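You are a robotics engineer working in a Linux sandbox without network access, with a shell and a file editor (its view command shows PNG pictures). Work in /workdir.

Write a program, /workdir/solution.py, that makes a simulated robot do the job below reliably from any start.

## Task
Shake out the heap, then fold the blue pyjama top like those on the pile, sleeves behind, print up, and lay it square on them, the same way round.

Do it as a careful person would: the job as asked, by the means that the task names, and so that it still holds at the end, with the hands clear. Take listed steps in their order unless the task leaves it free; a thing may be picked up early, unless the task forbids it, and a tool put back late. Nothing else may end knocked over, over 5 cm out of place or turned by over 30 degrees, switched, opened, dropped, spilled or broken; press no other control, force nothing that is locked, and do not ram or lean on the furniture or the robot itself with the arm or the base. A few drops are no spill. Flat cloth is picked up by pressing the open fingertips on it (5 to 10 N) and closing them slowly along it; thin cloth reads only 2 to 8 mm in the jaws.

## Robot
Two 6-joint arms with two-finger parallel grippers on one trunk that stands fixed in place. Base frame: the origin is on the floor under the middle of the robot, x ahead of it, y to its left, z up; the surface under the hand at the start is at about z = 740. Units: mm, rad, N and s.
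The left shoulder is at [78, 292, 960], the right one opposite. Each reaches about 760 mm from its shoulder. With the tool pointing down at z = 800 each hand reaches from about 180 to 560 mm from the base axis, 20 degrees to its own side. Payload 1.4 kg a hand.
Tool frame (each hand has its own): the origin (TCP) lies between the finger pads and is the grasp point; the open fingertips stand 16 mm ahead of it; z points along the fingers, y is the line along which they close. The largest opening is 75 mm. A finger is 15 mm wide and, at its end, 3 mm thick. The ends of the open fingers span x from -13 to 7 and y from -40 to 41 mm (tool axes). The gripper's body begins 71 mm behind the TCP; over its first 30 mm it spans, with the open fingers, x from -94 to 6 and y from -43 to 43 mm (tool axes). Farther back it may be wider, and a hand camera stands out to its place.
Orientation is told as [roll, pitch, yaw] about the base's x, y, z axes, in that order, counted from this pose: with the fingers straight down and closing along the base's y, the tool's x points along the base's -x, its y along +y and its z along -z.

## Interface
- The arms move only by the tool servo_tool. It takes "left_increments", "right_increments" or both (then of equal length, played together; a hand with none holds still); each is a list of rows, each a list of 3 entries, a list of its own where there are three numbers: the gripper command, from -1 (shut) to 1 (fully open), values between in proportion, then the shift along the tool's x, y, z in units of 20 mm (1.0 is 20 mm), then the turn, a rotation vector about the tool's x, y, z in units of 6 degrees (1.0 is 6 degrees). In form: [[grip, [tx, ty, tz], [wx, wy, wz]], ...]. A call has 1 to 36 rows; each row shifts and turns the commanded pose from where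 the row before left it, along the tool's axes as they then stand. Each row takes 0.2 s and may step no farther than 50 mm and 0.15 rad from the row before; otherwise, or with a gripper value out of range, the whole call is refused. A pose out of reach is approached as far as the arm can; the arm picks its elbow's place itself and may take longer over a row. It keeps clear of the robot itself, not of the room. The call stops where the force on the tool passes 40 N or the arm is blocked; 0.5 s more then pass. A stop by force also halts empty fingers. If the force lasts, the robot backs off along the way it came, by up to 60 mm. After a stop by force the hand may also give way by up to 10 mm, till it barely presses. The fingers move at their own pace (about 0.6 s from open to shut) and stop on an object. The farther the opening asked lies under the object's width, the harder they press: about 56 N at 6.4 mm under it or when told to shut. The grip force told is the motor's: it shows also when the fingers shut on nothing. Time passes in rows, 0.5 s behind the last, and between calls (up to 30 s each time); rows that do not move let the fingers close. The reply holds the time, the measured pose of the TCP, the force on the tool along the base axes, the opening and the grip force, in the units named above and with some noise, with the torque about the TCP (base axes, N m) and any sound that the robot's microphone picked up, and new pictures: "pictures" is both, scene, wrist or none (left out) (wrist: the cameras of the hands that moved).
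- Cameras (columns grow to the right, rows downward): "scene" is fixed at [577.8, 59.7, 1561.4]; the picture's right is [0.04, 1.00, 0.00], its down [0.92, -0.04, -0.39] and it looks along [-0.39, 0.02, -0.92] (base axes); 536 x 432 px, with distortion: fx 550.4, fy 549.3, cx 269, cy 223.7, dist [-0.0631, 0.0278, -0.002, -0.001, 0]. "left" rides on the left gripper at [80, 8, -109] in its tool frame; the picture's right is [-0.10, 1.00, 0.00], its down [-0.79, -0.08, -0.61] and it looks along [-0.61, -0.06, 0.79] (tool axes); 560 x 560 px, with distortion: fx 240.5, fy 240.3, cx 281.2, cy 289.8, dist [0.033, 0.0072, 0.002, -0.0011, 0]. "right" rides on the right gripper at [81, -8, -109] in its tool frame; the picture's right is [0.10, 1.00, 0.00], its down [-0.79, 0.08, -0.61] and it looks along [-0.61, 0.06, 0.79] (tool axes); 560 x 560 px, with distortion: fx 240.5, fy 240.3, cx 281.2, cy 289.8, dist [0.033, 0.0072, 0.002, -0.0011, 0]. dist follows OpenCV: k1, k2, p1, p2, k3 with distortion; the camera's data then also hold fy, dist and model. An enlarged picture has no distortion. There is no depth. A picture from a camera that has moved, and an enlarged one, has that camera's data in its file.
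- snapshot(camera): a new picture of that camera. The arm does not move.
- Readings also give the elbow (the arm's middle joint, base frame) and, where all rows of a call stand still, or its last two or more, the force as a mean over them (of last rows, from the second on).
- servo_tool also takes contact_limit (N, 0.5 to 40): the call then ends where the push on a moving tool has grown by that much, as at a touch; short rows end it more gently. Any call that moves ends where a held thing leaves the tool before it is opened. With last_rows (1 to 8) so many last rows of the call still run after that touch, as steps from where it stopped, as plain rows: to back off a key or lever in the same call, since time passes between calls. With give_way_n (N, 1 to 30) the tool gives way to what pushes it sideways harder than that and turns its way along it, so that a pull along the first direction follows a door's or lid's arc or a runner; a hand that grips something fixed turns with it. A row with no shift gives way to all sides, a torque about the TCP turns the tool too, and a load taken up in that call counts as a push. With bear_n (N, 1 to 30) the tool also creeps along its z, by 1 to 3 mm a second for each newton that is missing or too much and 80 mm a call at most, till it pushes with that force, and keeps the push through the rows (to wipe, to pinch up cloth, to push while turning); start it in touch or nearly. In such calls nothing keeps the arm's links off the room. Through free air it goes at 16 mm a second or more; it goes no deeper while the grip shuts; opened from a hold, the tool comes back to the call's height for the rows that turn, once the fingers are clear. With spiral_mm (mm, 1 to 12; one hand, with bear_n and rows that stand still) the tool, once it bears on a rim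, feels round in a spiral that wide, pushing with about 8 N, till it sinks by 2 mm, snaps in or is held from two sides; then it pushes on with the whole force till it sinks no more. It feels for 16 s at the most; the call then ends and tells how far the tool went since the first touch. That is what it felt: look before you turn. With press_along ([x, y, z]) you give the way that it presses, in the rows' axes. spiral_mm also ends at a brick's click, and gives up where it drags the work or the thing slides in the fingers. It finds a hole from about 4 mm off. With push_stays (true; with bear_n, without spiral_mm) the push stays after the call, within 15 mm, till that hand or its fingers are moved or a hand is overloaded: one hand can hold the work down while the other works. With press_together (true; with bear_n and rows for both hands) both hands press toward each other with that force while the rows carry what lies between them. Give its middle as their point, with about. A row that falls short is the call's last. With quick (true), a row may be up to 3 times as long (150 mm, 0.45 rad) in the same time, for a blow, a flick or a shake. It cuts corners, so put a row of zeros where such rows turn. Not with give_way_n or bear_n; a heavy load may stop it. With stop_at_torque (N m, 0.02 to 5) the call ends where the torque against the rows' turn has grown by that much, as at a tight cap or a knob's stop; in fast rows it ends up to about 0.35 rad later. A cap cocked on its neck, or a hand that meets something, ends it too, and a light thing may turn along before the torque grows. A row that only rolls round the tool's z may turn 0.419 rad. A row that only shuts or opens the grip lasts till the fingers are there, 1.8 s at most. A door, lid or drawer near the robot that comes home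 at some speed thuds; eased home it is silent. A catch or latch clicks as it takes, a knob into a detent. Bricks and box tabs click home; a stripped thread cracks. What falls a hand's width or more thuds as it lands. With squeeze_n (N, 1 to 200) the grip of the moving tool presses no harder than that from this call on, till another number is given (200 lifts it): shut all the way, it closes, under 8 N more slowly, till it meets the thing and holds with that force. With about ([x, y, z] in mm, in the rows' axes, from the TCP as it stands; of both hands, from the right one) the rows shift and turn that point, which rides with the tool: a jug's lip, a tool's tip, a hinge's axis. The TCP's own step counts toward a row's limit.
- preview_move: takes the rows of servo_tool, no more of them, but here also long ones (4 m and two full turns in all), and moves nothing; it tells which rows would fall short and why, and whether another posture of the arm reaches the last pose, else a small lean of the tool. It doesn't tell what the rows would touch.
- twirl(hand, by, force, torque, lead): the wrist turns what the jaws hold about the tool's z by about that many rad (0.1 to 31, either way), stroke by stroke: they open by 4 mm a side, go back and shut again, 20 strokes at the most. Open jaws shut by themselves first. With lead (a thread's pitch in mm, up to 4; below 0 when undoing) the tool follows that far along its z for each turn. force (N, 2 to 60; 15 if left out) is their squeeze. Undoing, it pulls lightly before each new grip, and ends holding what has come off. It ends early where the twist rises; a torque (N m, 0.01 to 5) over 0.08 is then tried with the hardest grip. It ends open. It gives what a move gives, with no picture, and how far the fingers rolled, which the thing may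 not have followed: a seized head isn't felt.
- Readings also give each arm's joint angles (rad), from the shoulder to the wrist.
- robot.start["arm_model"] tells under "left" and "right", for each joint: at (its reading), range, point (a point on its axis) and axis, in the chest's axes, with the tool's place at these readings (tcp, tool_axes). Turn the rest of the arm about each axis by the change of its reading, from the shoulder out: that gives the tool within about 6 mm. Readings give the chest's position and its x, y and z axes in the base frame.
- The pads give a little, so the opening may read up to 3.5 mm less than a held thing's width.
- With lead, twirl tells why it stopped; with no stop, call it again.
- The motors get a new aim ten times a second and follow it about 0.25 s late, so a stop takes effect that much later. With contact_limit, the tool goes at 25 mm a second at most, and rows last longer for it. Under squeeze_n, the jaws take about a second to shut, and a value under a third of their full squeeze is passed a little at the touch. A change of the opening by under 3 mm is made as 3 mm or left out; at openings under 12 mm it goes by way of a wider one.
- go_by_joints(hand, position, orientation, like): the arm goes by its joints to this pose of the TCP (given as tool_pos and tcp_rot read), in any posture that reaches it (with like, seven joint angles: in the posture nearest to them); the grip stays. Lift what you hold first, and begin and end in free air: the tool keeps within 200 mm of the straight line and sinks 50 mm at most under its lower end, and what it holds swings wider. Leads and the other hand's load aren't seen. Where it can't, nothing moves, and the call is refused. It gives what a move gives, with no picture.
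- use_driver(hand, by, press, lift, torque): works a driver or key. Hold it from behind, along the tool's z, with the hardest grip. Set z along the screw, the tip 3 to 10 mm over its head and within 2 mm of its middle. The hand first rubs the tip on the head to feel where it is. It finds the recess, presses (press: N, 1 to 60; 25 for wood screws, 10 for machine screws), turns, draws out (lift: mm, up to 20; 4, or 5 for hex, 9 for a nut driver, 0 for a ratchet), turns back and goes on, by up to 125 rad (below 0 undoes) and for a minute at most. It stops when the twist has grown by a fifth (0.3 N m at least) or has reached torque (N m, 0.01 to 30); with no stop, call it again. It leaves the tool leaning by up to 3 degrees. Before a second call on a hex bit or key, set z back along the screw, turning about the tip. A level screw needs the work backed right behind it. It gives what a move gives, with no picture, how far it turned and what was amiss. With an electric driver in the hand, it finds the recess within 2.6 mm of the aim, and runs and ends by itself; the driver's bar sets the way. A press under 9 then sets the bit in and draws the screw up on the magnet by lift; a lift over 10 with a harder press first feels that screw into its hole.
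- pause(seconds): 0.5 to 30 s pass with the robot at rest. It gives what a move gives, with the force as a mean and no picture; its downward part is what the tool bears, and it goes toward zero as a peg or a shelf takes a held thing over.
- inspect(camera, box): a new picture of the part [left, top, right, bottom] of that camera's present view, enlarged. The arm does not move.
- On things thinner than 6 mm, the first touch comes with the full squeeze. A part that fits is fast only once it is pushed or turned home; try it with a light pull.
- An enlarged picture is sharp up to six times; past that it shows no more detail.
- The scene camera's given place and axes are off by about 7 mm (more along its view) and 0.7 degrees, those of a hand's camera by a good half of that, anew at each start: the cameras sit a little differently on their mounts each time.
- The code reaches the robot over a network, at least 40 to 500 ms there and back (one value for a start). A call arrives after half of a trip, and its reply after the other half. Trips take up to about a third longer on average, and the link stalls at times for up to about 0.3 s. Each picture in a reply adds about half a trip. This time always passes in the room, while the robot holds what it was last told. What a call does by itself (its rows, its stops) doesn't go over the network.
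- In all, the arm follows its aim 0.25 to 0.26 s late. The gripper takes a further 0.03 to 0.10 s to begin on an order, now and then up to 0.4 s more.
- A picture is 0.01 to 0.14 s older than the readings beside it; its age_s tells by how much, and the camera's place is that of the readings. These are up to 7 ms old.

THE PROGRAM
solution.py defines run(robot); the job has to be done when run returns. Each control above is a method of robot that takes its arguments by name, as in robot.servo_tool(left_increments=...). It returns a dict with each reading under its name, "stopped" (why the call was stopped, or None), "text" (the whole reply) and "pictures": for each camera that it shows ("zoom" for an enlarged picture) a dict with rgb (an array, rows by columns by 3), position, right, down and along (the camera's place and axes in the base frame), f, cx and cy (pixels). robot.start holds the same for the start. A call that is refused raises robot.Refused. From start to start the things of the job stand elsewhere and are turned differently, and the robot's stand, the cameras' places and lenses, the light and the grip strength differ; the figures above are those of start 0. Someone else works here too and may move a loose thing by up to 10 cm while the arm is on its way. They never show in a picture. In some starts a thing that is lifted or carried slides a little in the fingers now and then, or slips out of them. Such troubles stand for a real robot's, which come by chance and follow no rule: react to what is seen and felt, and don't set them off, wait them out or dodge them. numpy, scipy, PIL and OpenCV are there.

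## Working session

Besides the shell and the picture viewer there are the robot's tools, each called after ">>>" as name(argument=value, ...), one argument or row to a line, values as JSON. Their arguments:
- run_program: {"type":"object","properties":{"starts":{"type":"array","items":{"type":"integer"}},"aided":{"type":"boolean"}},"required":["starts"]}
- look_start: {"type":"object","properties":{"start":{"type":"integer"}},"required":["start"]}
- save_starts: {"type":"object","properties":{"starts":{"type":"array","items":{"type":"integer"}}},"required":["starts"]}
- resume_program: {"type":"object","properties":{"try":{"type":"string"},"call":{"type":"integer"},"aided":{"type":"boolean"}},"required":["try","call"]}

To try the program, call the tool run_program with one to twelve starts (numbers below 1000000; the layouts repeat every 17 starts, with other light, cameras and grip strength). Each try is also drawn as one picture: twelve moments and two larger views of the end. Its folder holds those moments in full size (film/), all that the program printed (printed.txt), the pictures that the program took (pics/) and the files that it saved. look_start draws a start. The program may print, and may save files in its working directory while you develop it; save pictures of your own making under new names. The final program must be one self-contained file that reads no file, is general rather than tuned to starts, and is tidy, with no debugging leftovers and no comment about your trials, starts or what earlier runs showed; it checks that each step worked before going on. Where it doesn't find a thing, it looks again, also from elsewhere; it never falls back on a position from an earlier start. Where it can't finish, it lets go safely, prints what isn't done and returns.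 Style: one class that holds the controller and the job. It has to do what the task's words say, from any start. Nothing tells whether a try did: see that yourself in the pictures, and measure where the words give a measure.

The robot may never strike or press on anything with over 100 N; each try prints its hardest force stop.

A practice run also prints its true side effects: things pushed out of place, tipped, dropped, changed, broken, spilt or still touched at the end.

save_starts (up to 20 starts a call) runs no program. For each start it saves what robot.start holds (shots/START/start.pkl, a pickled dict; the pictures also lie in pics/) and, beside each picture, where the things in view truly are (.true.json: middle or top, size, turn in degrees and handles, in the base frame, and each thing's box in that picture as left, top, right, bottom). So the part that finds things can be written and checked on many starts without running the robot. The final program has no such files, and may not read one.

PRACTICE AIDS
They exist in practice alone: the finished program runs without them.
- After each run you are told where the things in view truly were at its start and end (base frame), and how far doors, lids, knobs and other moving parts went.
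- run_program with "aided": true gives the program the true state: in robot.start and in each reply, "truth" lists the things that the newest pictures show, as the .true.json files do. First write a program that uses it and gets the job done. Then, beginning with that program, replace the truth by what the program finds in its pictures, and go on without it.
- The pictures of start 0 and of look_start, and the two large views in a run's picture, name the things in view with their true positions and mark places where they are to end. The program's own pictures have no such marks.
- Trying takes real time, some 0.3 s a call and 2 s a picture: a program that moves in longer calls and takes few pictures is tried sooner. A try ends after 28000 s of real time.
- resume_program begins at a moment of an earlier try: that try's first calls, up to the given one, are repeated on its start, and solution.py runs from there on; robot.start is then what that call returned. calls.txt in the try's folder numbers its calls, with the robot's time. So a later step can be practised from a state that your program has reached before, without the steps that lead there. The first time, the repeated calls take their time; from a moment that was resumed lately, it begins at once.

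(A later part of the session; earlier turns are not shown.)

View /workdir/tmp/a.png

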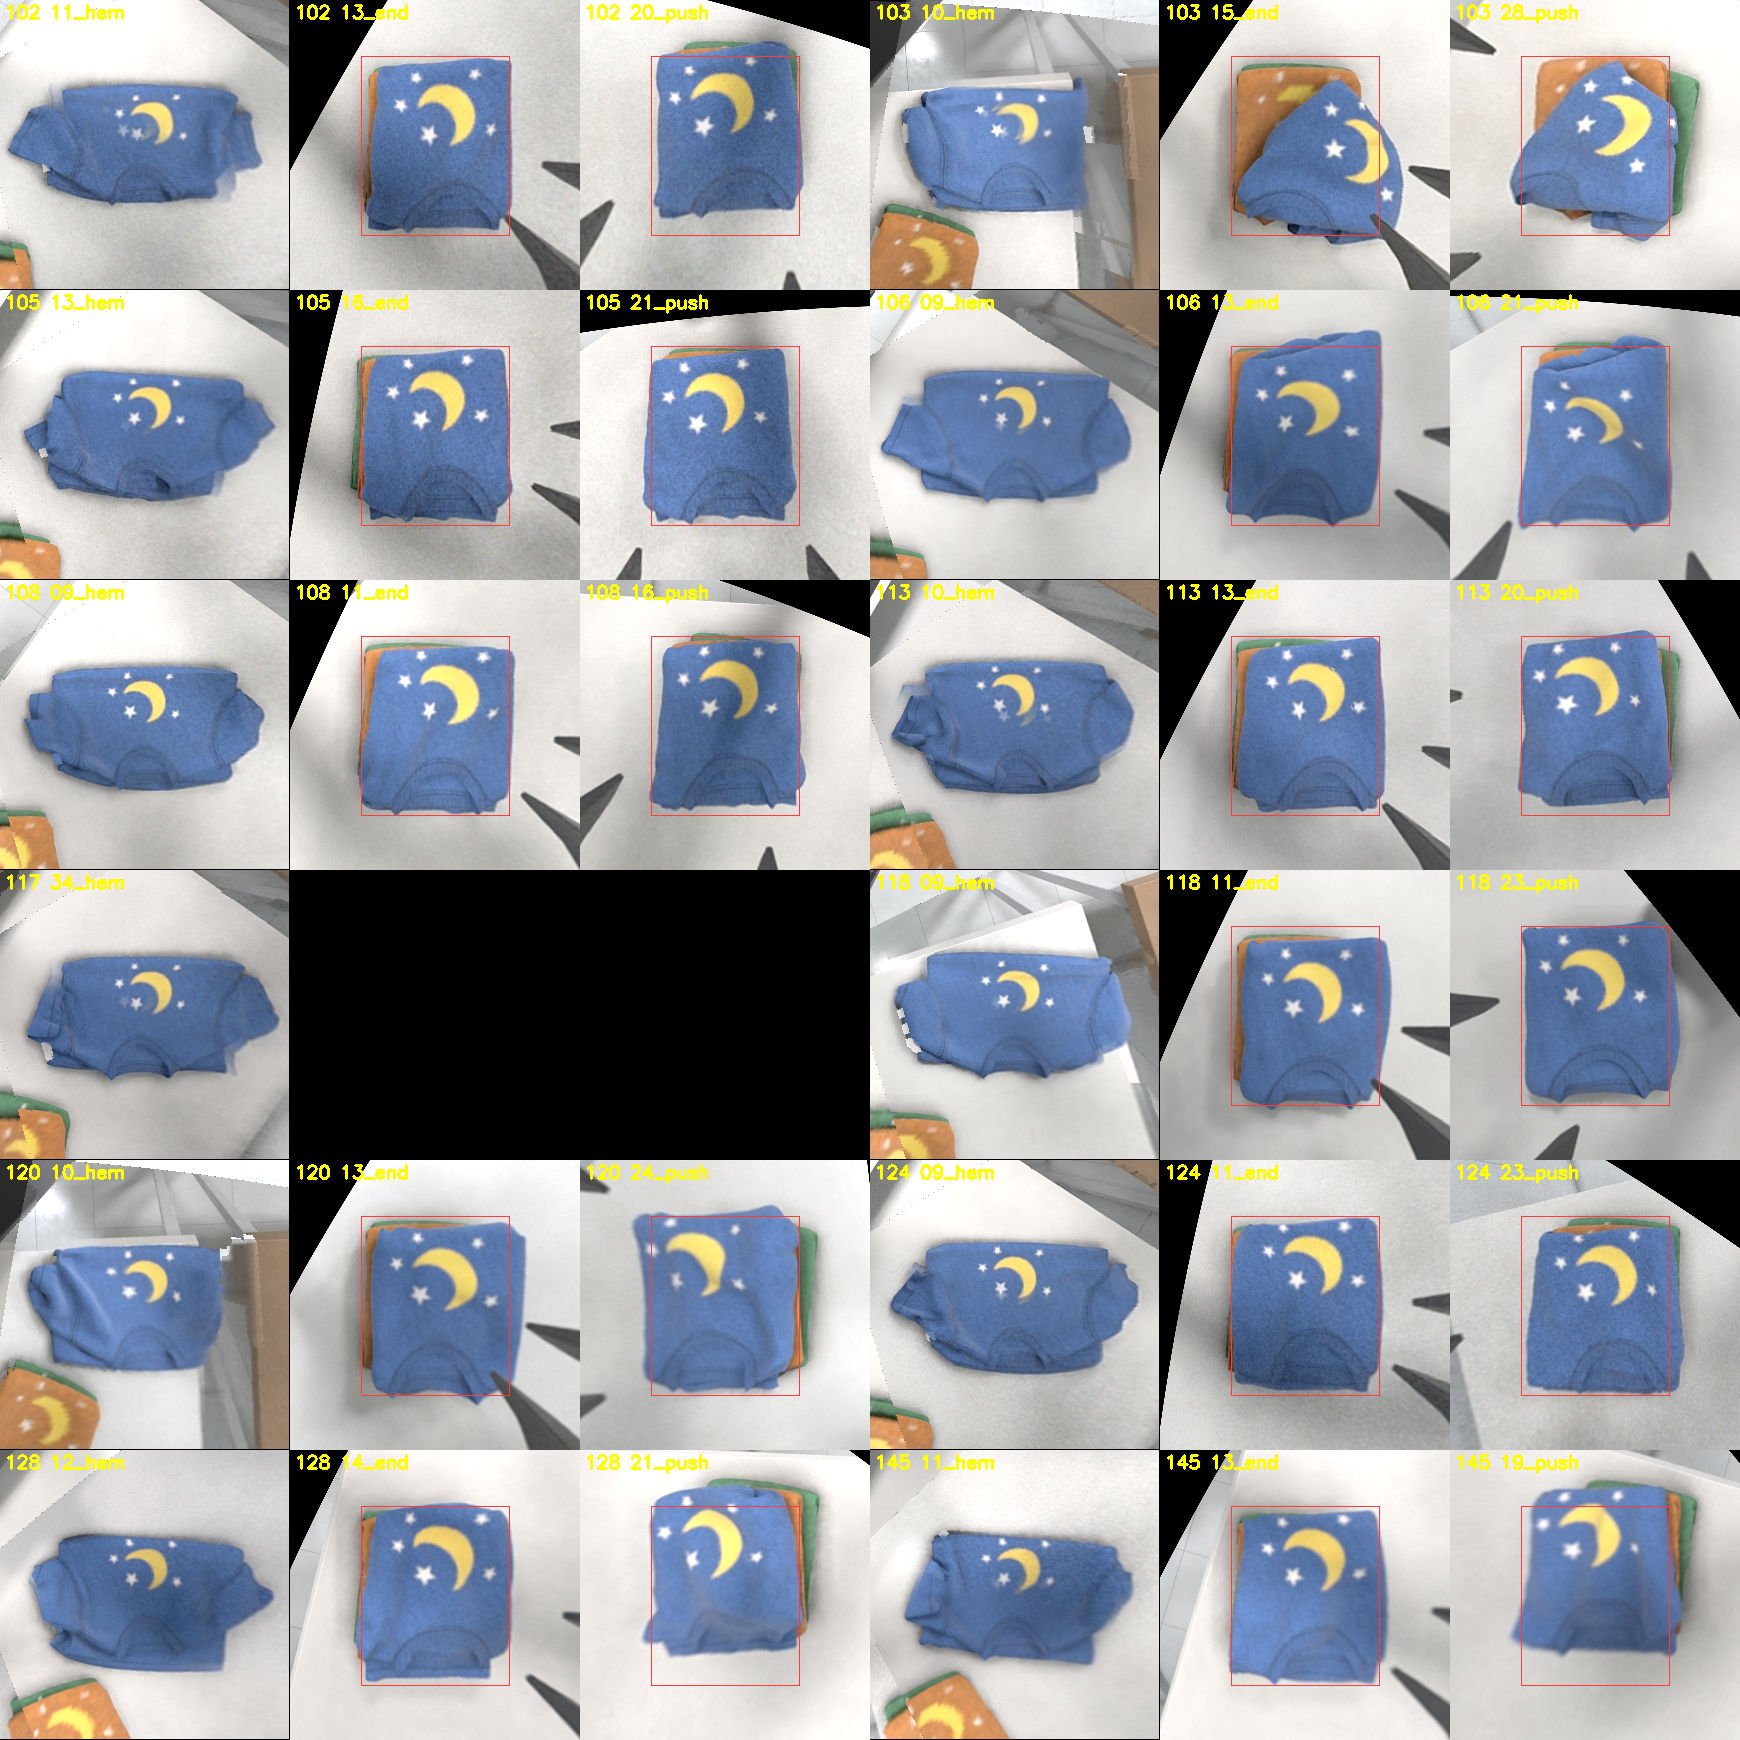

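```bash
cd /workdir; grep -v "^pile\|^PILE\|^push\|^heights\|^score" runs/052_start117/log.txt | cut -c1-260 | head -150
```

```text
117 {}
t 2.9 real 4  | l [ 387  346 1030] e[1 2 0] F[-4 -1 -3] g75.0 | r [ 385 -357 1030] e[ 0 -3 -9] F[ 1  1 -2] g75.0
t 7.6 real 9  | l [ 371   82 1060] e[-4  3 -1] F[0 1 0] g75.0 | r [ 244 -562 1060] e[ 3  0 -3] F[-1  0 -2] g75.0
t 11.5 real 13  | l [ 259  207 1110] e[ 6 -3  4] F[ 1 -1  3] g75.0 | r [ 259 -207 1110] e[ 0 -2 -2] F[ 1 -1  0] g75.0
t 18.4 real 23  | r [ 326 -598 1034] e[-4  1  4] F[-2  4 -2] g75.0
costs 6 0 19
LAYOUT (array([ 383., -656.]), -13) (array([500., -10.]), 0) (array([530., 126.]), -55) (array([ 456., -222.]), -62) [815, 401, -247, 907]
cuffs [[323.0, 240.0], [423.0, 22.0]]
t 35.2 real 92  | l [326 227 880] e[ 1 -2  4] F[0 0 1] g30.2 | r [427  33 880] e[0 3 5] F[-2 -3 -1] g30.4
shift left [17. -5.] [16.6 -5.7] 0.83
shift right [-10.  -2.] [-9.6 -0.7] 0.89
t 38.3 real 97  | l [342 219 782] e[2 0 2] F[0 0 1] g30.2 | r [417  31 782] e[1 1 7] F[-9 -9  0] g30.4
t 40.1 real 102  | l [340 219 749] e[2 1 8] F[-2  1  8] g30.2 | r [416  31 748] e[ 4  3 15] F[3 2 5] g30.2
t 46.5 real 142  | l [340 219 750] e[ 7 -1  8] F[ 0 -1  7] g3.8 | r [416  31 740] e[ 3  4 22] F[3 4 6] g2.9
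t 48.0 real 157  | l [340 219 870] e[ -3   1 -10] F[ 1  1 -4] g3.6 | r [416  31 860] e[ 0  1 -9] F[-5 -5 -3] g2.8
t 51.6 real 188  | l [ 440  168 1017] e[-2  0 -2] F[-5  1 -4] g3.6 | r [ 440 -189 1016] e[-3  6 -5] F[5 2 4] g2.8
t 53.3 real 199  | l [ 429  203 1107] e[ 0 -5 -6] F[ 2 -2  1] g3.6 | r [ 429 -224 1106] e[-2  5 -9] F[ 1  1 -2] g2.8
t 54.7 real 207  | l [ 429  223 1107] e[  1 -11  -1] F[ 3 -3  3] g3.6 | r [ 429 -244 1106] e[-1 13 -7] F[2 2 3] g2.8
t 56.5 real 218  | l [ 429  223 1107] e[ 2 -6  0] F[-4 -2 -4] g3.6 | r [ 429 -244 1106] e[ 4 14 -1] F[-4  2 -4] g2.8
t 59.3 real 235  | l [ 645  217 1103] e[-8 -8 -1] F[-7  0 -4] g3.6 | r [ 646 -238 1102] e[-5  9 -2] F[-6  1 -4] g2.8
t 63.0 real 263  | l [341 214 771] e[ 6 -9  6] F[ 4 -1  1] g3.6 | r [ 342 -235  771] e[ 7 11  3] F[2 0 3] g2.8
t 64.3 real 273  | l [341 214 771] e[ 2 -5  4] F[1 0 0] g29.5 | r [ 342 -235  771] e[6 8 3] F[0 0 2] g29.8
t 65.7 real 280  | l [340 214 843] e[-5 -1 -3] F[ 0  0 -3] g29.5 | r [ 340 -236  842] e[-4  1 -6] F[ 0  2 -2] g29.8
t 68.3 real 283  | l [ 246  152 1110] e[ 5  0 -5] F[ 1  0 -2] g29.5 | r [ 241 -165 1110] e[ 0 -2 -4] F[ 1  0 -2] g29.8
hem [[585.0, 194.0], [599.0, -114.0]] 308
t 73.4 real 289  | l [580 172 829] e[-2 -2  4] F[-16   1   0] g32.6 | r [ 591 -114  829] e[-4  1  5] F[-11  -2  -1] g32.8
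shift left [16.  8.] [16.5  5.3] 0.97
shift right [5. 1.] [ 4.6 -0.4] 0.95
t 76.0 real 291  | l [594 183 781] e[ 2 -2  7] F[-2  0  1] g32.6 | r [ 593 -122  781] e[ 0  2 14] F[1 1 1] g32.8
t 77.7 real 296  | l [593 184 747] e[ 5 -2 12] F[3 0 4] g32.6 | r [ 593 -124  747] e[ 2  3 15] F[1 1 2] g32.9
t 79.8 real 307  | l [593 184 731] e[ 7 -5 26] F[ 4 -1  7] g1.5 | r [ 593 -124  733] e[ 7  7 28] F[-8 -1  5] g1.5
t 83.3 real 327  | l [ 450  127 1154] e[  4  -2 -10] F[-4  4 -8] g1.5 | r [ 449 -147 1154] e[ 3 -2 -5] F[-3 -3 -5] g1.3
t 85.1 real 336  | l [ 447  138 1232] e[  2  -4 -13] F[ 2 -1  0] g1.5 | r [ 447 -157 1232] e[ 1  0 -4] F[-2 -3 -8] g1.3
hem width 288 283
t 87.1 real 346  | l [ 447  138 1232] e[ 3 -3  3] F[-6  4 -6] g1.5 | r [ 447 -157 1232] e[-2  3  3] F[-3 -6 -8] g1.3
t 90.6 real 361  | l [ 699  138 1199] e[-5 -2 -5] F[-6  1 -2] g1.5 | r [ 699 -158 1200] e[ -2   3 -10] F[-7 -2 -6] g1.3
t 96.2 real 390  | l [307 137 770] e[2 0 5] F[-1  2  2] g1.5 | r [ 307 -156  770] e[4 2 2] F[0 0 3] g1.3
t 102.1 real 421  | l [307 137 770] e[2 0 4] F[0 1 2] g26.5 | r [ 307 -156  770] e[3 3 2] F[0 0 1] g26.3
t 103.4 real 429  | l [308 138 842] e[-6  3 -4] F[-2 -1 -4] g26.5 | r [ 308 -158  842] e[-2  1 -8] F[ 0  1 -4] g26.3
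t 106.1 real 435  | l [ 302  136 1110] e[ 3  1 -5] F[-2  1 -6] g26.5 | r [ 297 -149 1110] e[ 0  3 -6] F[-1  0 -3] g26.3
TRUE neck [19. -2.] own [[442, -151], [432, 161], [68, 147], [82, -207]] top 770.0
FLAT -177 s 22.0 432.0 sides [-158.6  156.6]
t 112.1 real 442  | l [511 127 829] e[-6 -1  6] F[-4  0  1] g44.5 | r [ 519 -149  829] e[-5  1  4] F[-6 -2 -1] g44.2
shift left [2. 9.] [12.3  6.2] 0.98
shift right [ 6. -1.] [-12.6  -1.5] 0.95
t 114.6 real 445  | l [523 131 781] e[-7 -2  5] F[-5  1  1] g44.5 | r [ 506 -152  781] e[-1  1  1] F[3 1 1] g44.2
t 116.4 real 454  | l [528 132 747] e[-3 -3 11] F[-3  0  3] g44.5 | r [ 507 -152  747] e[ 4  4 14] F[-2  0  5] g44.4
t 119.1 real 475  | l [528 132 731] e[ 3 -5 25] F[-5  1  8] g2.9 | r [ 507 -152  736] e[ 6  4 23] F[-1  0  8] g3.2
t 122.2 real 503  | l [ 504  139 1046] e[ -3  -3 -10] F[ 6 -2  1] g2.9 | r [ 512 -157 1045] e[ -1   3 -11] F[-4 -2 -6] g3.2
t 123.6 real 513  | l [ 504  139 1046] e[-2 -3 -1] F[-4  0 -3] g2.9 | r [ 512 -157 1045] e[-1  5  5] F[-3 -1 -2] g3.2
mid width 275 291 282
t 127.0 real 534  | l [735  69 997] e[-5  0 -3] F[-8  1 -1] g2.9 | r [ 502 -101 1006] e[0 1 4] F[-5 -5 -4] g3.1
t 131.4 real 569  | l [581 301 765] e[2 0 6] F[-6 -2  2] g2.8 | r [340 129 767] e[0 1 6] F[1 2 1] g3.1
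t 132.8 real 578  | l [581 301 765] e[ 2 -1  6] F[-3 -1  2] g25.8 | r [340 129 767] e[0 1 6] F[1 2 2] g26.0
t 134.7 real 587  | l [584 293 839] e[0 1 1] F[-13   1  -1] g25.8 | r [346 125 842] e[ -3  -1 -11] F[ 6  7 -2] g26.0
t 138.5 real 591  | l [ 282  220 1110] e[ 4 -2  1] F[2 0 2] g25.8 | r [ 336  -45 1110] e[ 1  3 -2] F[2 3 3] g26.0
TRUE neck [ 9. -9.] own [[63, -154], [34, 151], [62, 145], [95, -172]] top 771.0
HALF L 214 skew -0.2 packet [   3. -192.] [215. 175.] body 3.0
t 141.5 real 593  | l [ 290  300 1090] e[ 0  1 -1] F[3 0 3] g25.8
t 145.7 real 597  | r [ 332 -600 1034] e[-1 -1  7] F[1 0 3] g26.0
t 150.0 real 602  | r [ 379 -657  848] e[-1 -1  1] F[-1  1  0] g74.8
t 151.5 real 603  | r [ 379 -657  803] e[-2 -1  1] F[ 3 -5  2] g74.8
t 153.9 real 607  | r [ 379 -657  735] e[-1 -4 59] F[ 2 -4 20] g74.6
t 160.5 real 615  | r [ 455 -219  761] e[ 24 -21  33] F[ 0 -5 12] g74.8
t 162.0 real 618  | r [ 430 -202  761] e[ 36 -17  33] F[ 6 -5 14] g74.5
t 164.2 real 621  | r [ 466 -220  864] e[-2 -1 -7] F[ 5  0 -1] g74.8
t 167.4 real 624  | r [ 427 -228 1019] e[ 2 -2  0] F[4 0 2] g74.8
t 171.5 real 629  | r [ 290 -300 1090] e[-1  0 -1] F[2 0 2] g74.8
t 174.9 real 632  | l [ 350  -73 1064] e[-6  6 -1] F[-4  5 -4] g25.8
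t 179.7 real 639  | l [ 282  220 1110] e[ 1 -6  2] F[ 1 -2  2] g25.8 | r [ 336  -45 1110] e[ 0 -3  2] F[-4 -4 -6] g74.8
TRUE neck [ 7. -5.] own [[60, -151], [33, 155], [61, 149], [92, -169]] top 771.0
HALF L 215 skew 0.1 packet [   3. -201.] [216. 179.] body 3.0
t 184.7 real 645  | l [397 165 829] e[ 1 -1  3] F[ 0 -1  3] g43.8 | r [484  34 830] e[-1 -1  7] F[-13  -7  -2] g43.7
shift left [2. 2.] [8.6 6. ] 0.98
shift right [-2. -2.] [-8.7 -5.8] 0.99
t 187.3 real 651  | l [400 179 781] e[0 0 4] F[ 0 -1  2] g43.8 | r [478  21 782] e[-1 -3 -7] F[ 8  7 -1] g43.7
t 189.0 real 663  | l [400 179 747] e[1 0 7] F[-2  1  7] g43.7 | r [479  23 748] e[ 4  1 18] F[-1  0  5] g43.7
t 191.4 real 682 ['stopped in row 3 (left hand): the force on the tool passed its limit at 40 N (the readings are from after the stop); the commanded pose is now the measured one'] | l [400 179 738] e[ 6  0 17] F[1 0 0] g0.0 | r [479  23 731] e[11 11 37] F[4 2
missed ['left']
t 197.3 real 734  | l [405 179 755] e[0 0 0] F[0 1 1] g44.4
t 198.9 real 750  | l [405 171 829] e[-4  1 -6] F[-1  0 -5] g52.4
t 200.9 real 768  | l [400 179 781] e[-2 -1  5] F[0 0 1] g52.4
t 202.6 real 787  | l [401 180 747] e[ 1 -2  8] F[-3  0  8] g52.2
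t 205.3 real 817  | l [401 180 735] e[ 8 -1 19] F[-5  4 18] g0.0
missed ['left']
t 206.9 real 832  | l [401 180 735] e[21  9 20] F[-5  6 14] g44.0
t 208.7 real 851  | l [405 171 829] e[-2  5 -5] F[ 1  0 -2] g59.9
t 210.7 real 869  | l [400 179 781] e[1 1 3] F[0 0 1] g59.9
t 212.4 real 888  | l [399 178 747] e[2 0 7] F[-4  2 10] g59.6
t 214.1 real 905 ['stopped in row 3 (left hand): the force on the tool passed its limit at 40 N (the readings are from after the stop); the commanded pose is now the measured one'] | l [399 178 732] e[-2 -4 24] F[-3  1  1] g47.7
missed ['left']
t 215.2 real 916  | l [397 174 756] e[1 1 0] F[-2  1  1] g43.5
SETBACK a pinch finds no cloth
t 216.3 real 927  | l [397 174 756] e[4 3 0] F[-4  1  2] g39.6
t 217.9 real 940  | l [397 174 860] e[  3   4 -11] F[ 2  1 -3] g39.6
t 221.8 real 974  | l [ 290  300 1090] e[ 5 -1 -7] F[ 0 -1 -2] g39.6
t 226.7 real 1016  | r [399 131 786] e[11  2 11] F[ -7 -12   1] g3.8
t 228.0 real 1029  | r [399 131 786] e[9 1 7] F[2 2 2] g39.8
t 229.6 real 1045  | r [398 130 898] e[  1  -2 -16] F[ 0 -2 -4] g39.8
t 230.9 real 1053  | l [ 290  300 1090] e[ 5 -1 -6] F[ 0 -1 -2] g39.6
t 240.6 real 1066  | r [ 426 -236 1024] e[ 4  2 -4] F[3 1 1] g39.8
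t 244.8 real 1071  | r [ 334 -132  854] e[-1 -2 -5] F[ 3  4 -1] g0.0
t 246.5 real 1073  | r [ 333 -133  761] e[0 2 2] F[-1 -1  3] g0.0
t 247.6 real 1073  | r [ 350 -147  767] e[-5  0 -2] F[-1 -1  0] g0.0
t 248.8 real 1074  | r [ 365 -161  768] e[-8  1 -4] F[1 3 0] g0.0
t 249.9 real 1076  | r [ 372 -175  769] e[-5  2 -4] F[0 3 0] g0.0
t 251.1 real 1078  | r [ 377 -190  769] e[-6  2 -5] F[ 2  3 -2] g0.0
t 252.2 real 1080  | r [ 383 -204  770] e[-6  2 -7] F[ 3  5 -2] g0.0
t 253.3 real 1082  | r [ 388 -218  771] e[-7  0 -6] F[-2  1 -1] g0.0
t 254.5 real 1084  | r [ 394 -231  771] e[-7  1 -6] F[ 2  4 -3] g0.0
t 255.6 real 1085  | r [ 400 -243  770] e[-6  0 -4] F[ 3  4 -2] g0.0
t 256.7 real 1086  | r [ 400 -243  769] e[-6 -1 -3] F[ 1  3 -1] g0.0
t 258.4 real 1088  | r [ 378 -227  866] e[-2 -2 -7] F[ 0 -2 -3] g0.0
t 260.6 real 1091  | r [ 458 -273 1029] e[3 0 2] F[-1  1  0] g74.8
t 264.8 real 1095  | r [ 518 -439  854] e[-2  0  3] F[-8  4  0] g0.0
t 266.6 real 1097  | r [ 517 -439  759] e[ 1 -1  8] F[-10   4   1] g0.0
t 267.7 real 1097  | r [ 528 -419  763] e[ 0 -3  5] F[ 3 -3  0] g0.0
t 268.9 real 1099  | r [ 540 -403  762] e[-3 -4  5] F[-12   4   1] g0.0
t 270.0 real 1100  | r [ 548 -392  762] e[ 2 -7  6] F[-9  3  2] g0.0
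t 271.2 real 1102  | r [ 559 -382  760] e[ 4 -6  6] F[-13   5   2] g0.0
t 272.3 real 1103  | r [ 572 -373  761] e[ 0 -4  2] F[ 9 -3  0] g0.0
t 273.4 real 1105  | r [ 585 -364  764] e[ 1 -4  4] F[ 2 -1  0] g0.0
t 274.6 real 1106  | r [ 584 -364  762] e[-1 -4 -1] F[11 -4  0] g0.0
t 276.6 real 1108  | r [ 571 -388  861] e[ 3  1 -2] F[ 8 -3  1] g0.0
t 278.9 real 1110  | r [ 467 -257 1034] e[ 5  1 -4] F[7 0 4] g75.0
t 283.2 real 1115  | r [ 554 -394  855] e[-2  0  5] F[-8  4 -1] g0.0
t 285.0 real 1116  | r [ 554 -394  760] e[ 2 -1  8] F[-1  1  3] g0.0
t 286.2 real 1117  | r [ 560 -373  763] e[ 0 -7  4] F[-13   4   0] g0.0
t 287.3 real 1119  | r [ 568 -354  762] e[ 1 -7  5] F[-5 -1  0] g0.0
t 288.4 real 1120  | r [ 576 -340  763] e[ 0 -7 -3] F[-5  0  2] g0.0
t 289.6 real 1121  | r [ 586 -328  768] e[ 0 -5 -1] F[-8  1  0] g0.0
t 290.9 real 1123  | r [ 593 -316  766] e[-1 -6 -1] F[10 -2 -1] g0.0
t 292.0 real 1124  | r [ 604 -305  766] e[-3 -5  0] F[-2  0  0] g0.0
t 293.1 real 1125  | r [ 604 -306  766] e[ 0 -5  3] F[-9  1  0] g0.0
t 295.1 real 1126  | r [ 597 -333  869] e[ -3   1 -14] F[-8  1 -3] g0.0
t 297.4 real 1129  | r [ 463 -219 1034] e[ 2  2 -5] F[6 0 3] g75.0
t 301.7 real 1135  | r [ 290 -300 1090] e[-1  2  0] F[1 1 2] g75.0
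t 305.4 real 1138  | l [494 -40 855] e[-1  1  3] F[-3  2  0] g0.0
t 307.2 real 1140  | l [493 -40 759] e[0 1 8] F[-10   5   1] g0.0
t 308.3 real 1143  | l [492 -61 762] e[1 3 6] F[-3  3  0] g0.0
t 309.6 real 1144  | l [495 -84 767] e[-1  4  6] F[ 3 -1  0] g0.0
t 310.7 real 1146  | l [486 -96 765] e[1 2 5] F[ 8 -5 -1] g0.0
t 312.0 real 1149  | l [ 480 -110  763] e[2 4 7] F[ 7 -3  1] g0.0
t 313.1 real 1151  | l [ 470 -122  760] e[ 8  6 10] F[0 2 2] g0.0
t 314.3 real 1154  | l [ 463 -137  758] e[ 7  0 14] F[ 6 -4  2] g0.0
t 315.5 real 1155  | l [ 461 -135  757] e[ 8 -1 14] F[11 -8  2] g0.0
t 317.5 real 1158  | l [ 471 -113  872] e[ -2   3 -16] F[ 0  0 -2] g0.0
t 321.4 real 1161  | l [ 290  300 1090] e[ 5 -3  3] F[3 0 4] g74.8
t 323.6 real 1164  | r [ 464 -234 1029] e[ 9 -2  1] F[-9 -2 -7] g75.0
t 328.1 real 1169  | r [530 -91 855] e[-5 -2  5] F[-8 -5  0] g0.0
```

```bash
cd /workdir; ls runs/052_start117/*.pkl | xargs -n1 basename | tr '\n' ' '; cat dev/st.py
```

```text
01_pile.pkl 02_cuffs.pkl 03_flap.pkl 04_flat.pkl 05_hem.pkl 06_pile.pkl 07_pile.pkl 08_pile.pkl 09_hem.pkl 10_pile.pkl 11_pile.pkl 12_pile.pkl 13_pile.pkl 14_pile.pkl 15_pile.pkl 16_pile.pkl 17_pile.pkl 18_pile.pkl 19_pile.pkl 20_pile.pkl 21_cuffs.pkl 22_flap.pkl 23_cuffs.pkl 24_flap.pkl 25_flat.pkl 26_hem.pkl 27_cuffs.pkl 28_flap.pkl 29_flat.pkl 30_hem.pkl 31_pile.pkl 32_pile.pkl 33_pile.pkl 34_hem.pkl 35_pile.pkl 36_pile.pkl 37_pile.pkl 38_pile.pkl 39_pile.pkl 40_pile.pkl 41_pile.pkl 42_pile.pkl 43_cuffs.pkl 44_cuffs.pkl 45_cuffs.pkl 46_flap.pkl track.pkl exec(open('/workdir/dev/off.py').read())
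# usage: st.py run 'starts|*' 'name[:i],...' [res] [cols]   (i = index among the dumps of that name)
run=sys.argv[1]; starts=sys.argv[2].split(',') if sys.argv[2]!='*' else sorted([d.split('start')[1] for d in glob.glob(f'runs/{run}_start*')],key=lambda k:int(k.split('_')[0])); names=sys.argv[3].split(','); res=float(sys.argv[4]) if len(sys.argv)>4 else 2
ims=[]
for k in starts:
    for n in names:
        n,_,i=n.partition(':'); fs=sorted(glob.glob(f'runs/{run}_start{k}/[0-9]*_{n}.pkl'))
        if i: fs=fs[int(i):][:1]
        if not fs: ims.append(np.zeros((10,10,3),np.uint8)); continue
        for f in fs:
            s,d=revive(f); F=Frame(*d['frame']); sr,tr,z,k_=((-70,300),(-185,185),785 if n=='pile' else 800,.711) if n in('end','pile','push') else ((200,720),(-260,260),744,1) if n=='flap' else ((-146,374),(-260,260),750,1) if n=='hem' else ((-50,470),(-260,260),744,1)
            g=Frame(F.origin,F.heading,sr,tr,res*k_); P=g.points(z); acc=0; W=0
            for v in d['views']:
                u,w=s.project(v,P); ok=cv2.remap(s.colours(v)['clear'].astype(np.uint8),u,w,cv2.INTER_NEAREST)*1e9/np.linalg.norm(P-v['position'],axis=-1)**3; ok=(ok/10)**16+1e-60*(u>0)
                acc=acc+cv2.remap(v['rgb'],u,w,cv2.INTER_CUBIC)*ok[...,None]; W=W+ok
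            im=((acc/np.maximum(W,1e-90)[...,None]).clip(0,2)**0.8*235).clip(0,255).astype(np.uint8)
            c=lambda a,b:(int((b-tr[0])/g.cell),int((a-sr[0])/g.cell))
            if n in('end','pile','push'): cv2.rectangle(im,c(0,-95),c(229,95),(255,60,60),1)
            for e,col in zip(d.get('ends',[]),((255,0,0),(0,255,0))): cv2.circle(im,c(*F.st(e)),4,col,1)
            ims.append(label(im[::-1,::-1],f'{k} {os.path.basename(f)[:-4]}'))
save('tmp/a.png',grid(ims,int(sys.argv[5]) if len(sys.argv)>5 else 6))
```

```bash
cd /workdir; for s in 106 103; do echo == $s; awk '/^HALF/{c++} c>=2' runs/052_start$s/log.txt | grep -v "^pile\|^PILE\|^push\|^heights\|^score" | cut -c1-300 | awk '/^RESULT/{exit} {print}'; grep "^TRUE" runs/052_start$s/log.txt; done
```

```text
== 106
HALF L 213 skew 1.0 packet [   3. -209.] [214. 235.] body 3.0
t 161.7 real 613  | l [401 160 829] e[0 1 3] F[0 0 3] g43.7 | r [481  27 830] e[ 0  3 11] F[-2  0  2] g43.7
shift left [-8. 11.] [-0.6  3.6] 0.97
shift right [  4. -13.] [ 1.7 -5.4] 0.99
t 163.8 real 615  | l [395 172 781] e[0 1 4] F[ 1 -1  2] g43.7 | r [485  15 782] e[ 1  4 10] F[4 3 1] g43.7
t 165.3 real 621  | l [395 171 747] e[ 7 -1 10] F[-1  0  7] g43.7 | r [484  13 748] e[ 2  2 12] F[ 0 -1  3] g43.7
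t 171.3 real 676  | l [395 171 741] e[12 -5 15] F[-2  0  7] g4.7 | r [484  13 726] e[ 6  7 33] F[-5 -3  9] g3.9
t 174.3 real 702  | l [ 425  190 1096] e[-1  0 -7] F[-3  1 -4] g4.3 | r [ 512   36 1093] e[  0  -1 -13] F[-5 -6 -7] g3.9
t 179.2 real 732  | l [ 352 -232 1138] e[-3  3  0] F[-1  5 -4] g4.3 | r [ 435 -388 1141] e[0 0 0] F[-2  2 -4] g3.9
t 186.1 real 794  | l [ 340 -222  806] e[-1  3  4] F[-2  8  2] g4.3 | r [ 426 -373  810] e[-1  4 -2] F[ 3 -1 -1] g3.9
LAY corners [[70, -94], [65, 98], [-164, 68], [-119, -70]] neck [82.  4.] top 838.0 own [[-44, -46], [-98, 12], [34, 30], [-20, -31]]
laid 0 [0. 0.] error [-29.4 -41.2]
t 189.8 real 822  | l [ 431 -203 1137] e[ -1  -1 -19] F[  5 -10   3] g4.3 | r [ 513 -361 1141] e[ 0  2 -5] F[-6  0 -5] g3.9
t 192.8 real 840  | l [ 376 -272 1135] e[-4  5  2] F[-1  3  1] g4.3 | r [ 458 -427 1143] e[ 5  5 -4] F[4 0 3] g3.9
t 199.7 real 903  | l [ 354 -244  807] e[3 4 8] F[-2  6  2] g4.3 | r [ 440 -395  810] e[ 1  3 -3] F[ 4 -1 -1] g3.9
LAY corners [[99, -92], [117, 84], [-113, 83], [-91, -66]] neck [119.   3.] top 838.0 own [[-11, -52], [-54, 13], [75, 27], [32, -36]]
laid 1 [26.4 37.1] error [ 3.5 15. ]
t 203.0 real 935  | l [ 430 -201 1137] e[ -3  -3 -21] F[-3  6 -5] g2.7 | r [ 512 -358 1141] e[-1  0 -4] F[-8  0 -8] g3.9
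t 205.9 real 952  | l [ 367 -257 1136] e[-2 -1 -2] F[-1  1  0] g2.7 | r [ 449 -412 1142] e[ 4  2 -3] F[4 1 3] g3.9
t 212.8 real 1019  | l [ 352 -242  806] e[0 1 8] F[-1  6  2] g2.7 | r [ 438 -393  810] e[ 1  5 -3] F[ 4  0 -2] g3.9
LAY corners [[93, -92], [102, 100], [-126, 87], [-92, -70]] neck [115.   3.] top 836.0 own [[-30, -46], [-65, 22], [63, 29], [22, -28]]
laid 2 [24.  26.6] error [-4.9  2.8]
t 214.4 real 1033  | l [ 352 -242  806] e[0 0 8] F[-1  7  1] g25.0 | r [ 438 -393  810] e[-1  4 -4] F[ 3 -1 -1] g25.0
t 215.6 real 1044  | l [ 326 -236  820] e[ 4  2 -8] F[1 2 0] g24.6 | r [ 423 -397  835] e[ 4  1 -1] F[ 4  0 -2] g25.0
t 217.6 real 1052  | l [ 319 -207  900] e[ 1  2 -7] F[-3  7 -2] g25.0 | r [ 442 -421  908] e[-1  3  1] F[-5  1 -1] g25.0
t 221.8 real 1055  | l [ 290  300 1090] e[4 1 4] F[ 2 -1  2] g25.0
t 225.3 real 1059  | r [ 408 -278 1029] e[ 0 -1  2] F[-7  0 -5] g25.0
TRUE neck [30.  2.] own [[430, -153], [390, 147], [116, 153], [135, -191]] top 775.0
TRUE neck [20.  6.] own [[25, -133], [32, 164], [95, 241], [134, -178]] top 777.0
TRUE neck [18.  7.] own [[23, -132], [30, 165], [93, 242], [132, -177]] top 777.0
== 103
HALF L 209 skew 0.7 packet [  -7. -119.] [212. 190.] body -7.0
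t 218.2 real 760  | r [ 413 -192  830] e[1 0 6] F[0 1 2] g44.1 | l [316 -81 829] e[ 1 -2  6] F[2 0 2] g43.3
shift left [0. 1.] [4.2 3.8] 0.98
shift right [0. 0.] [-4.3 -3.7] 1.0
t 220.1 real 762  | l [314 -69 781] e[-1 -4  8] F[ 0 -1  2] g43.3 | r [ 410 -198  782] e[2 1 5] F[-1  1  2] g44.1
t 221.5 real 770  | l [315 -66 747] e[-2 -3  8] F[0 0 2] g43.3 | r [ 409 -199  748] e[ 3  1 12] F[0 0 7] g44.1
t 223.4 real 789 ['stopped in row 3 (left hand): the force on the tool passed its limit at 40 N (the readings are from after the stop); the commanded pose is now the measured one'] | l [315 -66 729] e[ 6  5 24] F[1 0 0] g1.1 | r [ 409 -199  744] e[ 6  1 18] F[1 0 0] g5.7
t 226.1 real 812  | l [ 333  -45 1096] e[-2  5 -1] F[-3  8 -7] g1.1 | r [ 448 -180 1095] e[-3 -4 -4] F[-6 -2 -6] g5.3
t 232.3 real 856  | l [ 358 -326 1134] e[4 5 7] F[-3  6 -3] g1.1 | r [ 413 -492 1145] e[-4  6 -4] F[-2  2 -3] g5.3
t 239.6 real 927  | l [ 349 -311  810] e[ 2  0 14] F[-1  1  1] g1.1 | r [ 397 -479  804] e[5 1 3] F[1 0 3] g4.9
LAY corners [[81, -94], [174, 117], [171, 121], [-63, 52]] neck [124. -29.] top 831.0 own [[63, 16], [111, -30], [63, 63], [159, 44]]
laid 0 [0. 0.] error [19.4 44.6]
t 243.2 real 960  | l [ 406 -278 1135] e[ -2   0 -18] F[-3  5 -4] g1.1 | r [ 473 -440 1141] e[-5  2 -4] F[-1 -1 -2] g4.9
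t 246.0 real 978  | l [ 331 -272 1137] e[-1 -2 -6] F[-1  2 -2] g1.1 | r [ 384 -439 1143] e[ 1  3 -2] F[2 1 2] g4.9
t 253.1 real 1051  | l [ 341 -294  810] e[ 1  1 10] F[-1  3  1] g1.1 | r [ 389 -462  803] e[3 0 2] F[1 0 2] g4.9
LAY corners [[63, -94], [141, 60], [-43, 87], [-101, 26]] neck [ 93. -25.] top 842.0 own [[11, 0], [74, -18], [25, 65], [122, -7]]
laid 1 [-17.4 -40. ] error [12.  32.1]
t 256.5 real 1084  | l [ 402 -271 1136] e[ -1  -1 -17] F[-1  2 -2] g1.1 | r [ 469 -432 1141] e[-1  1 -7] F[-5  0 -6] g4.6
t 259.6 real 1099  | l [ 334 -279 1137] e[  1  -6 -13] F[ 0  1 -3] g1.1 | r [ 385 -446 1141] e[ 6 -2 -2] F[2 1 1] g4.6
t 266.6 real 1156  | l [ 338 -287  811] e[ 1  0 11] F[-1  1  1] g1.1 | r [ 386 -455  804] e[4 2 3] F[1 0 3] g4.6
LAY corners [[53, -91], [141, 64], [20, 111], [-99, 44]] neck [ 86. -25.] top 834.0 own [[6, 14], [65, -16], [31, 76], [118, 5]]
laid 2 [-25.8 -40. ] error [ 8.3 25.8]
t 270.1 real 1185  | l [ 399 -266 1136] e[  0  -5 -17] F[ 2 -6  2] g1.1 | r [ 466 -427 1140] e[-6  3 -7] F[-5  1 -6] g4.6
t 273.0 real 1202  | l [ 337 -284 1136] e[  0  -5 -12] F[ 3 -7  2] g1.1 | r [ 387 -452 1140] e[ 1 -1 -2] F[2 0 2] g4.6
t 279.8 real 1258  | l [ 335 -283  811] e[2 1 7] F[-2  6  1] g1.1 | r [ 384 -451  803] e[ 5 -1  4] F[1 0 2] g3.8
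LAY corners [[52, -89], [138, 48], [16, 117], [-94, 47]] neck [ 83. -25.] top 834.0 own [[9, 5], [62, -16], [27, 75], [119, 1]]
laid 3 [-31.6 -40. ] error [ 8.3 25.8]
t 281.3 real 1270  | l [ 335 -283  811] e[2 1 5] F[-1  6  1] g25.1 | r [ 384 -451  803] e[ 5 -1  4] F[ 1 -1  0] g25.1
t 282.3 real 1278  | l [ 319 -269  832] e[  0   4 -13] F[ 3 -9 -2] g25.1 | r [ 357 -453  816] e[ 1  1 -5] F[ 2  0 -3] g25.1
t 283.7 real 1280  | l [ 307 -242  908] e[ -3  -3 -13] F[-2  7 -1] g25.1 | r [ 371 -479  889] e[-1  0 -6] F[ 1  0 -5] g25.1
t 288.3 real 1283  | l [ 290  300 1090] e[3 0 1] F[4 0 3] g25.1
t 292.3 real 1287  | r [ 402 -381 1024] e[-2  1  0] F[-3  0 -4] g25.1
TRUE neck [50. 15.] own [[343, -121], [392, 145], [117, 247], [157, -139]] top 785.0
TRUE neck [13. 10.] own [[-6, -117], [22, 137], [131, 167], [120, -120]] top 770.0
TRUE neck [10.  9.] own [[-8, -118], [19, 135], [128, 167], [118, -120]] top 770.0
```

```bash
cd /workdir; grep -n -B6 -A12 "slipped" runs/052_start102/log.txt | cut -c1-330; grep -n "SETBACK\|stopped" runs/052_start117/log.txt | cut -c1-250; grep -B3 -A3 SETBACK runs/052_start105/log.txt | cut -c1-200
```

```text
35-t 80.0 real 360  | l [ 449  125 1154] e[-1 -3  4] F[-1  1  1] g1.8 | r [ 449 -145 1154] e[  1   3 -14] F[-4 -3 -8] g2.0
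36-t 81.7 real 369  | l [ 446  136 1232] e[  1  -2 -12] F[ 2 -1  1] g1.8 | r [ 446 -156 1233] e[  0   2 -14] F[-2 -2 -6] g2.0
37-hem width 284 280
38-t 83.6 real 379  | l [ 446  136 1232] e[-2 -1  7] F[-5  3 -8] g1.8 | r [ 446 -156 1233] e[-6 -2 -2] F[-4 -3 -6] g2.2
39-t 87.0 real 401  | l [ 699  137 1200] e[-4 -1 -8] F[-7  3 -4] g1.8 | r [ 699 -156 1201] e[-5  1 -5] F[-8 -3 -4] g2.2
40-t 92.7 real 451 ['stopped in row 23 (left hand): the held thing left the tool; the commanded pose is now the measured one'] | l [307 135 771] e[6 3 6] F[ 0  2 -1] g0.0 | r [ 307 -154  771] e[ 9 -1  6] F[-1  0  0] g2.0
41:SETBACK the cloth slipped out of a hand
42-t 94.1 real 460  | l [313 137 777] e[0 0 0] F[-1  1  0] g40.0
43-t 95.4 real 468  | l [313 137 860] e[ 0  2 -7] F[ 0  0 -3] g40.0
44-t 98.8 real 487  | l [ 290  300 1090] e[ 0  0 -2] F[ 0  0 -3] g40.0
45-t 103.9 real 516  | r [ 355 -153  787] e[ 4 -2  5] F[-3 -1  2] g2.2
46-t 105.2 real 523  | r [ 355 -153  787] e[ 3 -2  3] F[-1 -1  1] g40.2
47-t 106.6 real 530  | r [ 355 -153  899] e[-2 -2 -9] F[ 0  0 -2] g40.2
48-t 110.0 real 535  | l [ 271  144 1110] e[-1 -1  0] F[ 0  1 -1] g40.0 | r [ 266 -158 1110] e[ 4 -1 -4] F[-2 -1 -6] g40.2
49-cuffs [[592.0, 192.0], [610.0, -238.0]]
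50-t 115.2 real 542  | l [585 176 880] e[-6 -1  3] F[-6  2  0] g30.0 | r [ 614 -232  880] e[ 2 -1  8] F[2 1 1] g30.2
51-shift left [19.  9.] [11.5  3.1] 0.91
52-shift right [ 6. -2.] [ 5.3 -2.8] 0.93
53-t 118.0 real 544  | l [593 175 782] e[0 0 5] F[-7  3  0] g30.0 | r [ 616 -239  782] e[-2  1  3] F[-8 -1  0] g30.2
86:t 191.4 real 682 ['stopped in row 3 (left hand): the force on the tool passed its limit at 40 N (the readings are from after the stop); the commanded pose is now the measured one'] | l [400 179 738] e[ 6  0 17] F[1 0 0] g0.0 | r [479  23 731] e[11
98:t 214.1 real 905 ['stopped in row 3 (left hand): the force on the tool passed its limit at 40 N (the readings are from after the stop); the commanded pose is now the measured one'] | l [399 178 732] e[-2 -4 24] F[-3  1  1] g47.7
101:SETBACK a pinch finds no cloth
221:t 373.9 real 1216 ['stopped in row 1 (right hand): the force on the tool passed its limit at 40 N (the readings are from after the stop); the commanded pose is now the measured one'] | r [ 576 -313  762] e[ 6  4 -1] F[14  2  1] g0.0
294:t 471.5 real 1451 ['stopped in row 3 (right hand): the held thing left the tool; the commanded pose is now the measured one'] | l [ 429  203 1107] e[  7 -18 -26] F[ 0  0 -3] g1.8 | r [ 429 -224 1106] e[  5  11 -30] F[ 1  0 -1] g0.8
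305:SETBACK the hem does not lie free
363:SETBACK the fold across the top is not straight
454:t 790.1 real 2957 ['stopped in row 3 (left hand): the force on the tool passed its limit at 40 N (the readings are from after the stop); the commanded pose is now the measured one'] | l [399 181 735] e[ 4 -1 20] F[ 2 -1  0] g21.8
460:t 803.0 real 3019 ['stopped in row 3 (left hand): the force on the tool passed its limit at 40 N (the readings are from after the stop); the commanded pose is now the measured one'] | l [402 183 732] e[ 8 -1 23] F[1 2 0] g1.5
462:SETBACK the cloth slipped out of a hand
633:SETBACK the cloth slipped out of a hand
662:SETBACK a pinch finds no cloth
693:SETBACK the hem does not lie free
t 127.0 real 572  | l [ 282  220 1110] e[ 2 -1  1] F[ 1 -1 -1] g25.8 | r [ 336  -45 1110] e[ 4  4 -3] F[ 1  0 -1] g26.3
TRUE neck [ 12. -10.] own [[8, -126], [58, 140], [75, 159], [135, -190]] top 783.0
HALF L 215 skew 4.8 packet [   2. -227.] [220. 170.] body 2.0
SETBACK the fold across the top is not straight
t 128.9 real 573  | l [ 282  220 1110] e[ 1 -1  1] F[3 0 2] g39.8
t 129.8 real 574  | l [ 282  220 1111] e[ 1 -1  0] F[1 0 1] g39.8
t 131.3 real 575  | l [ 290  300 1090] e[-3 -1 -1] F[ 3 -2  2] g39.8
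```

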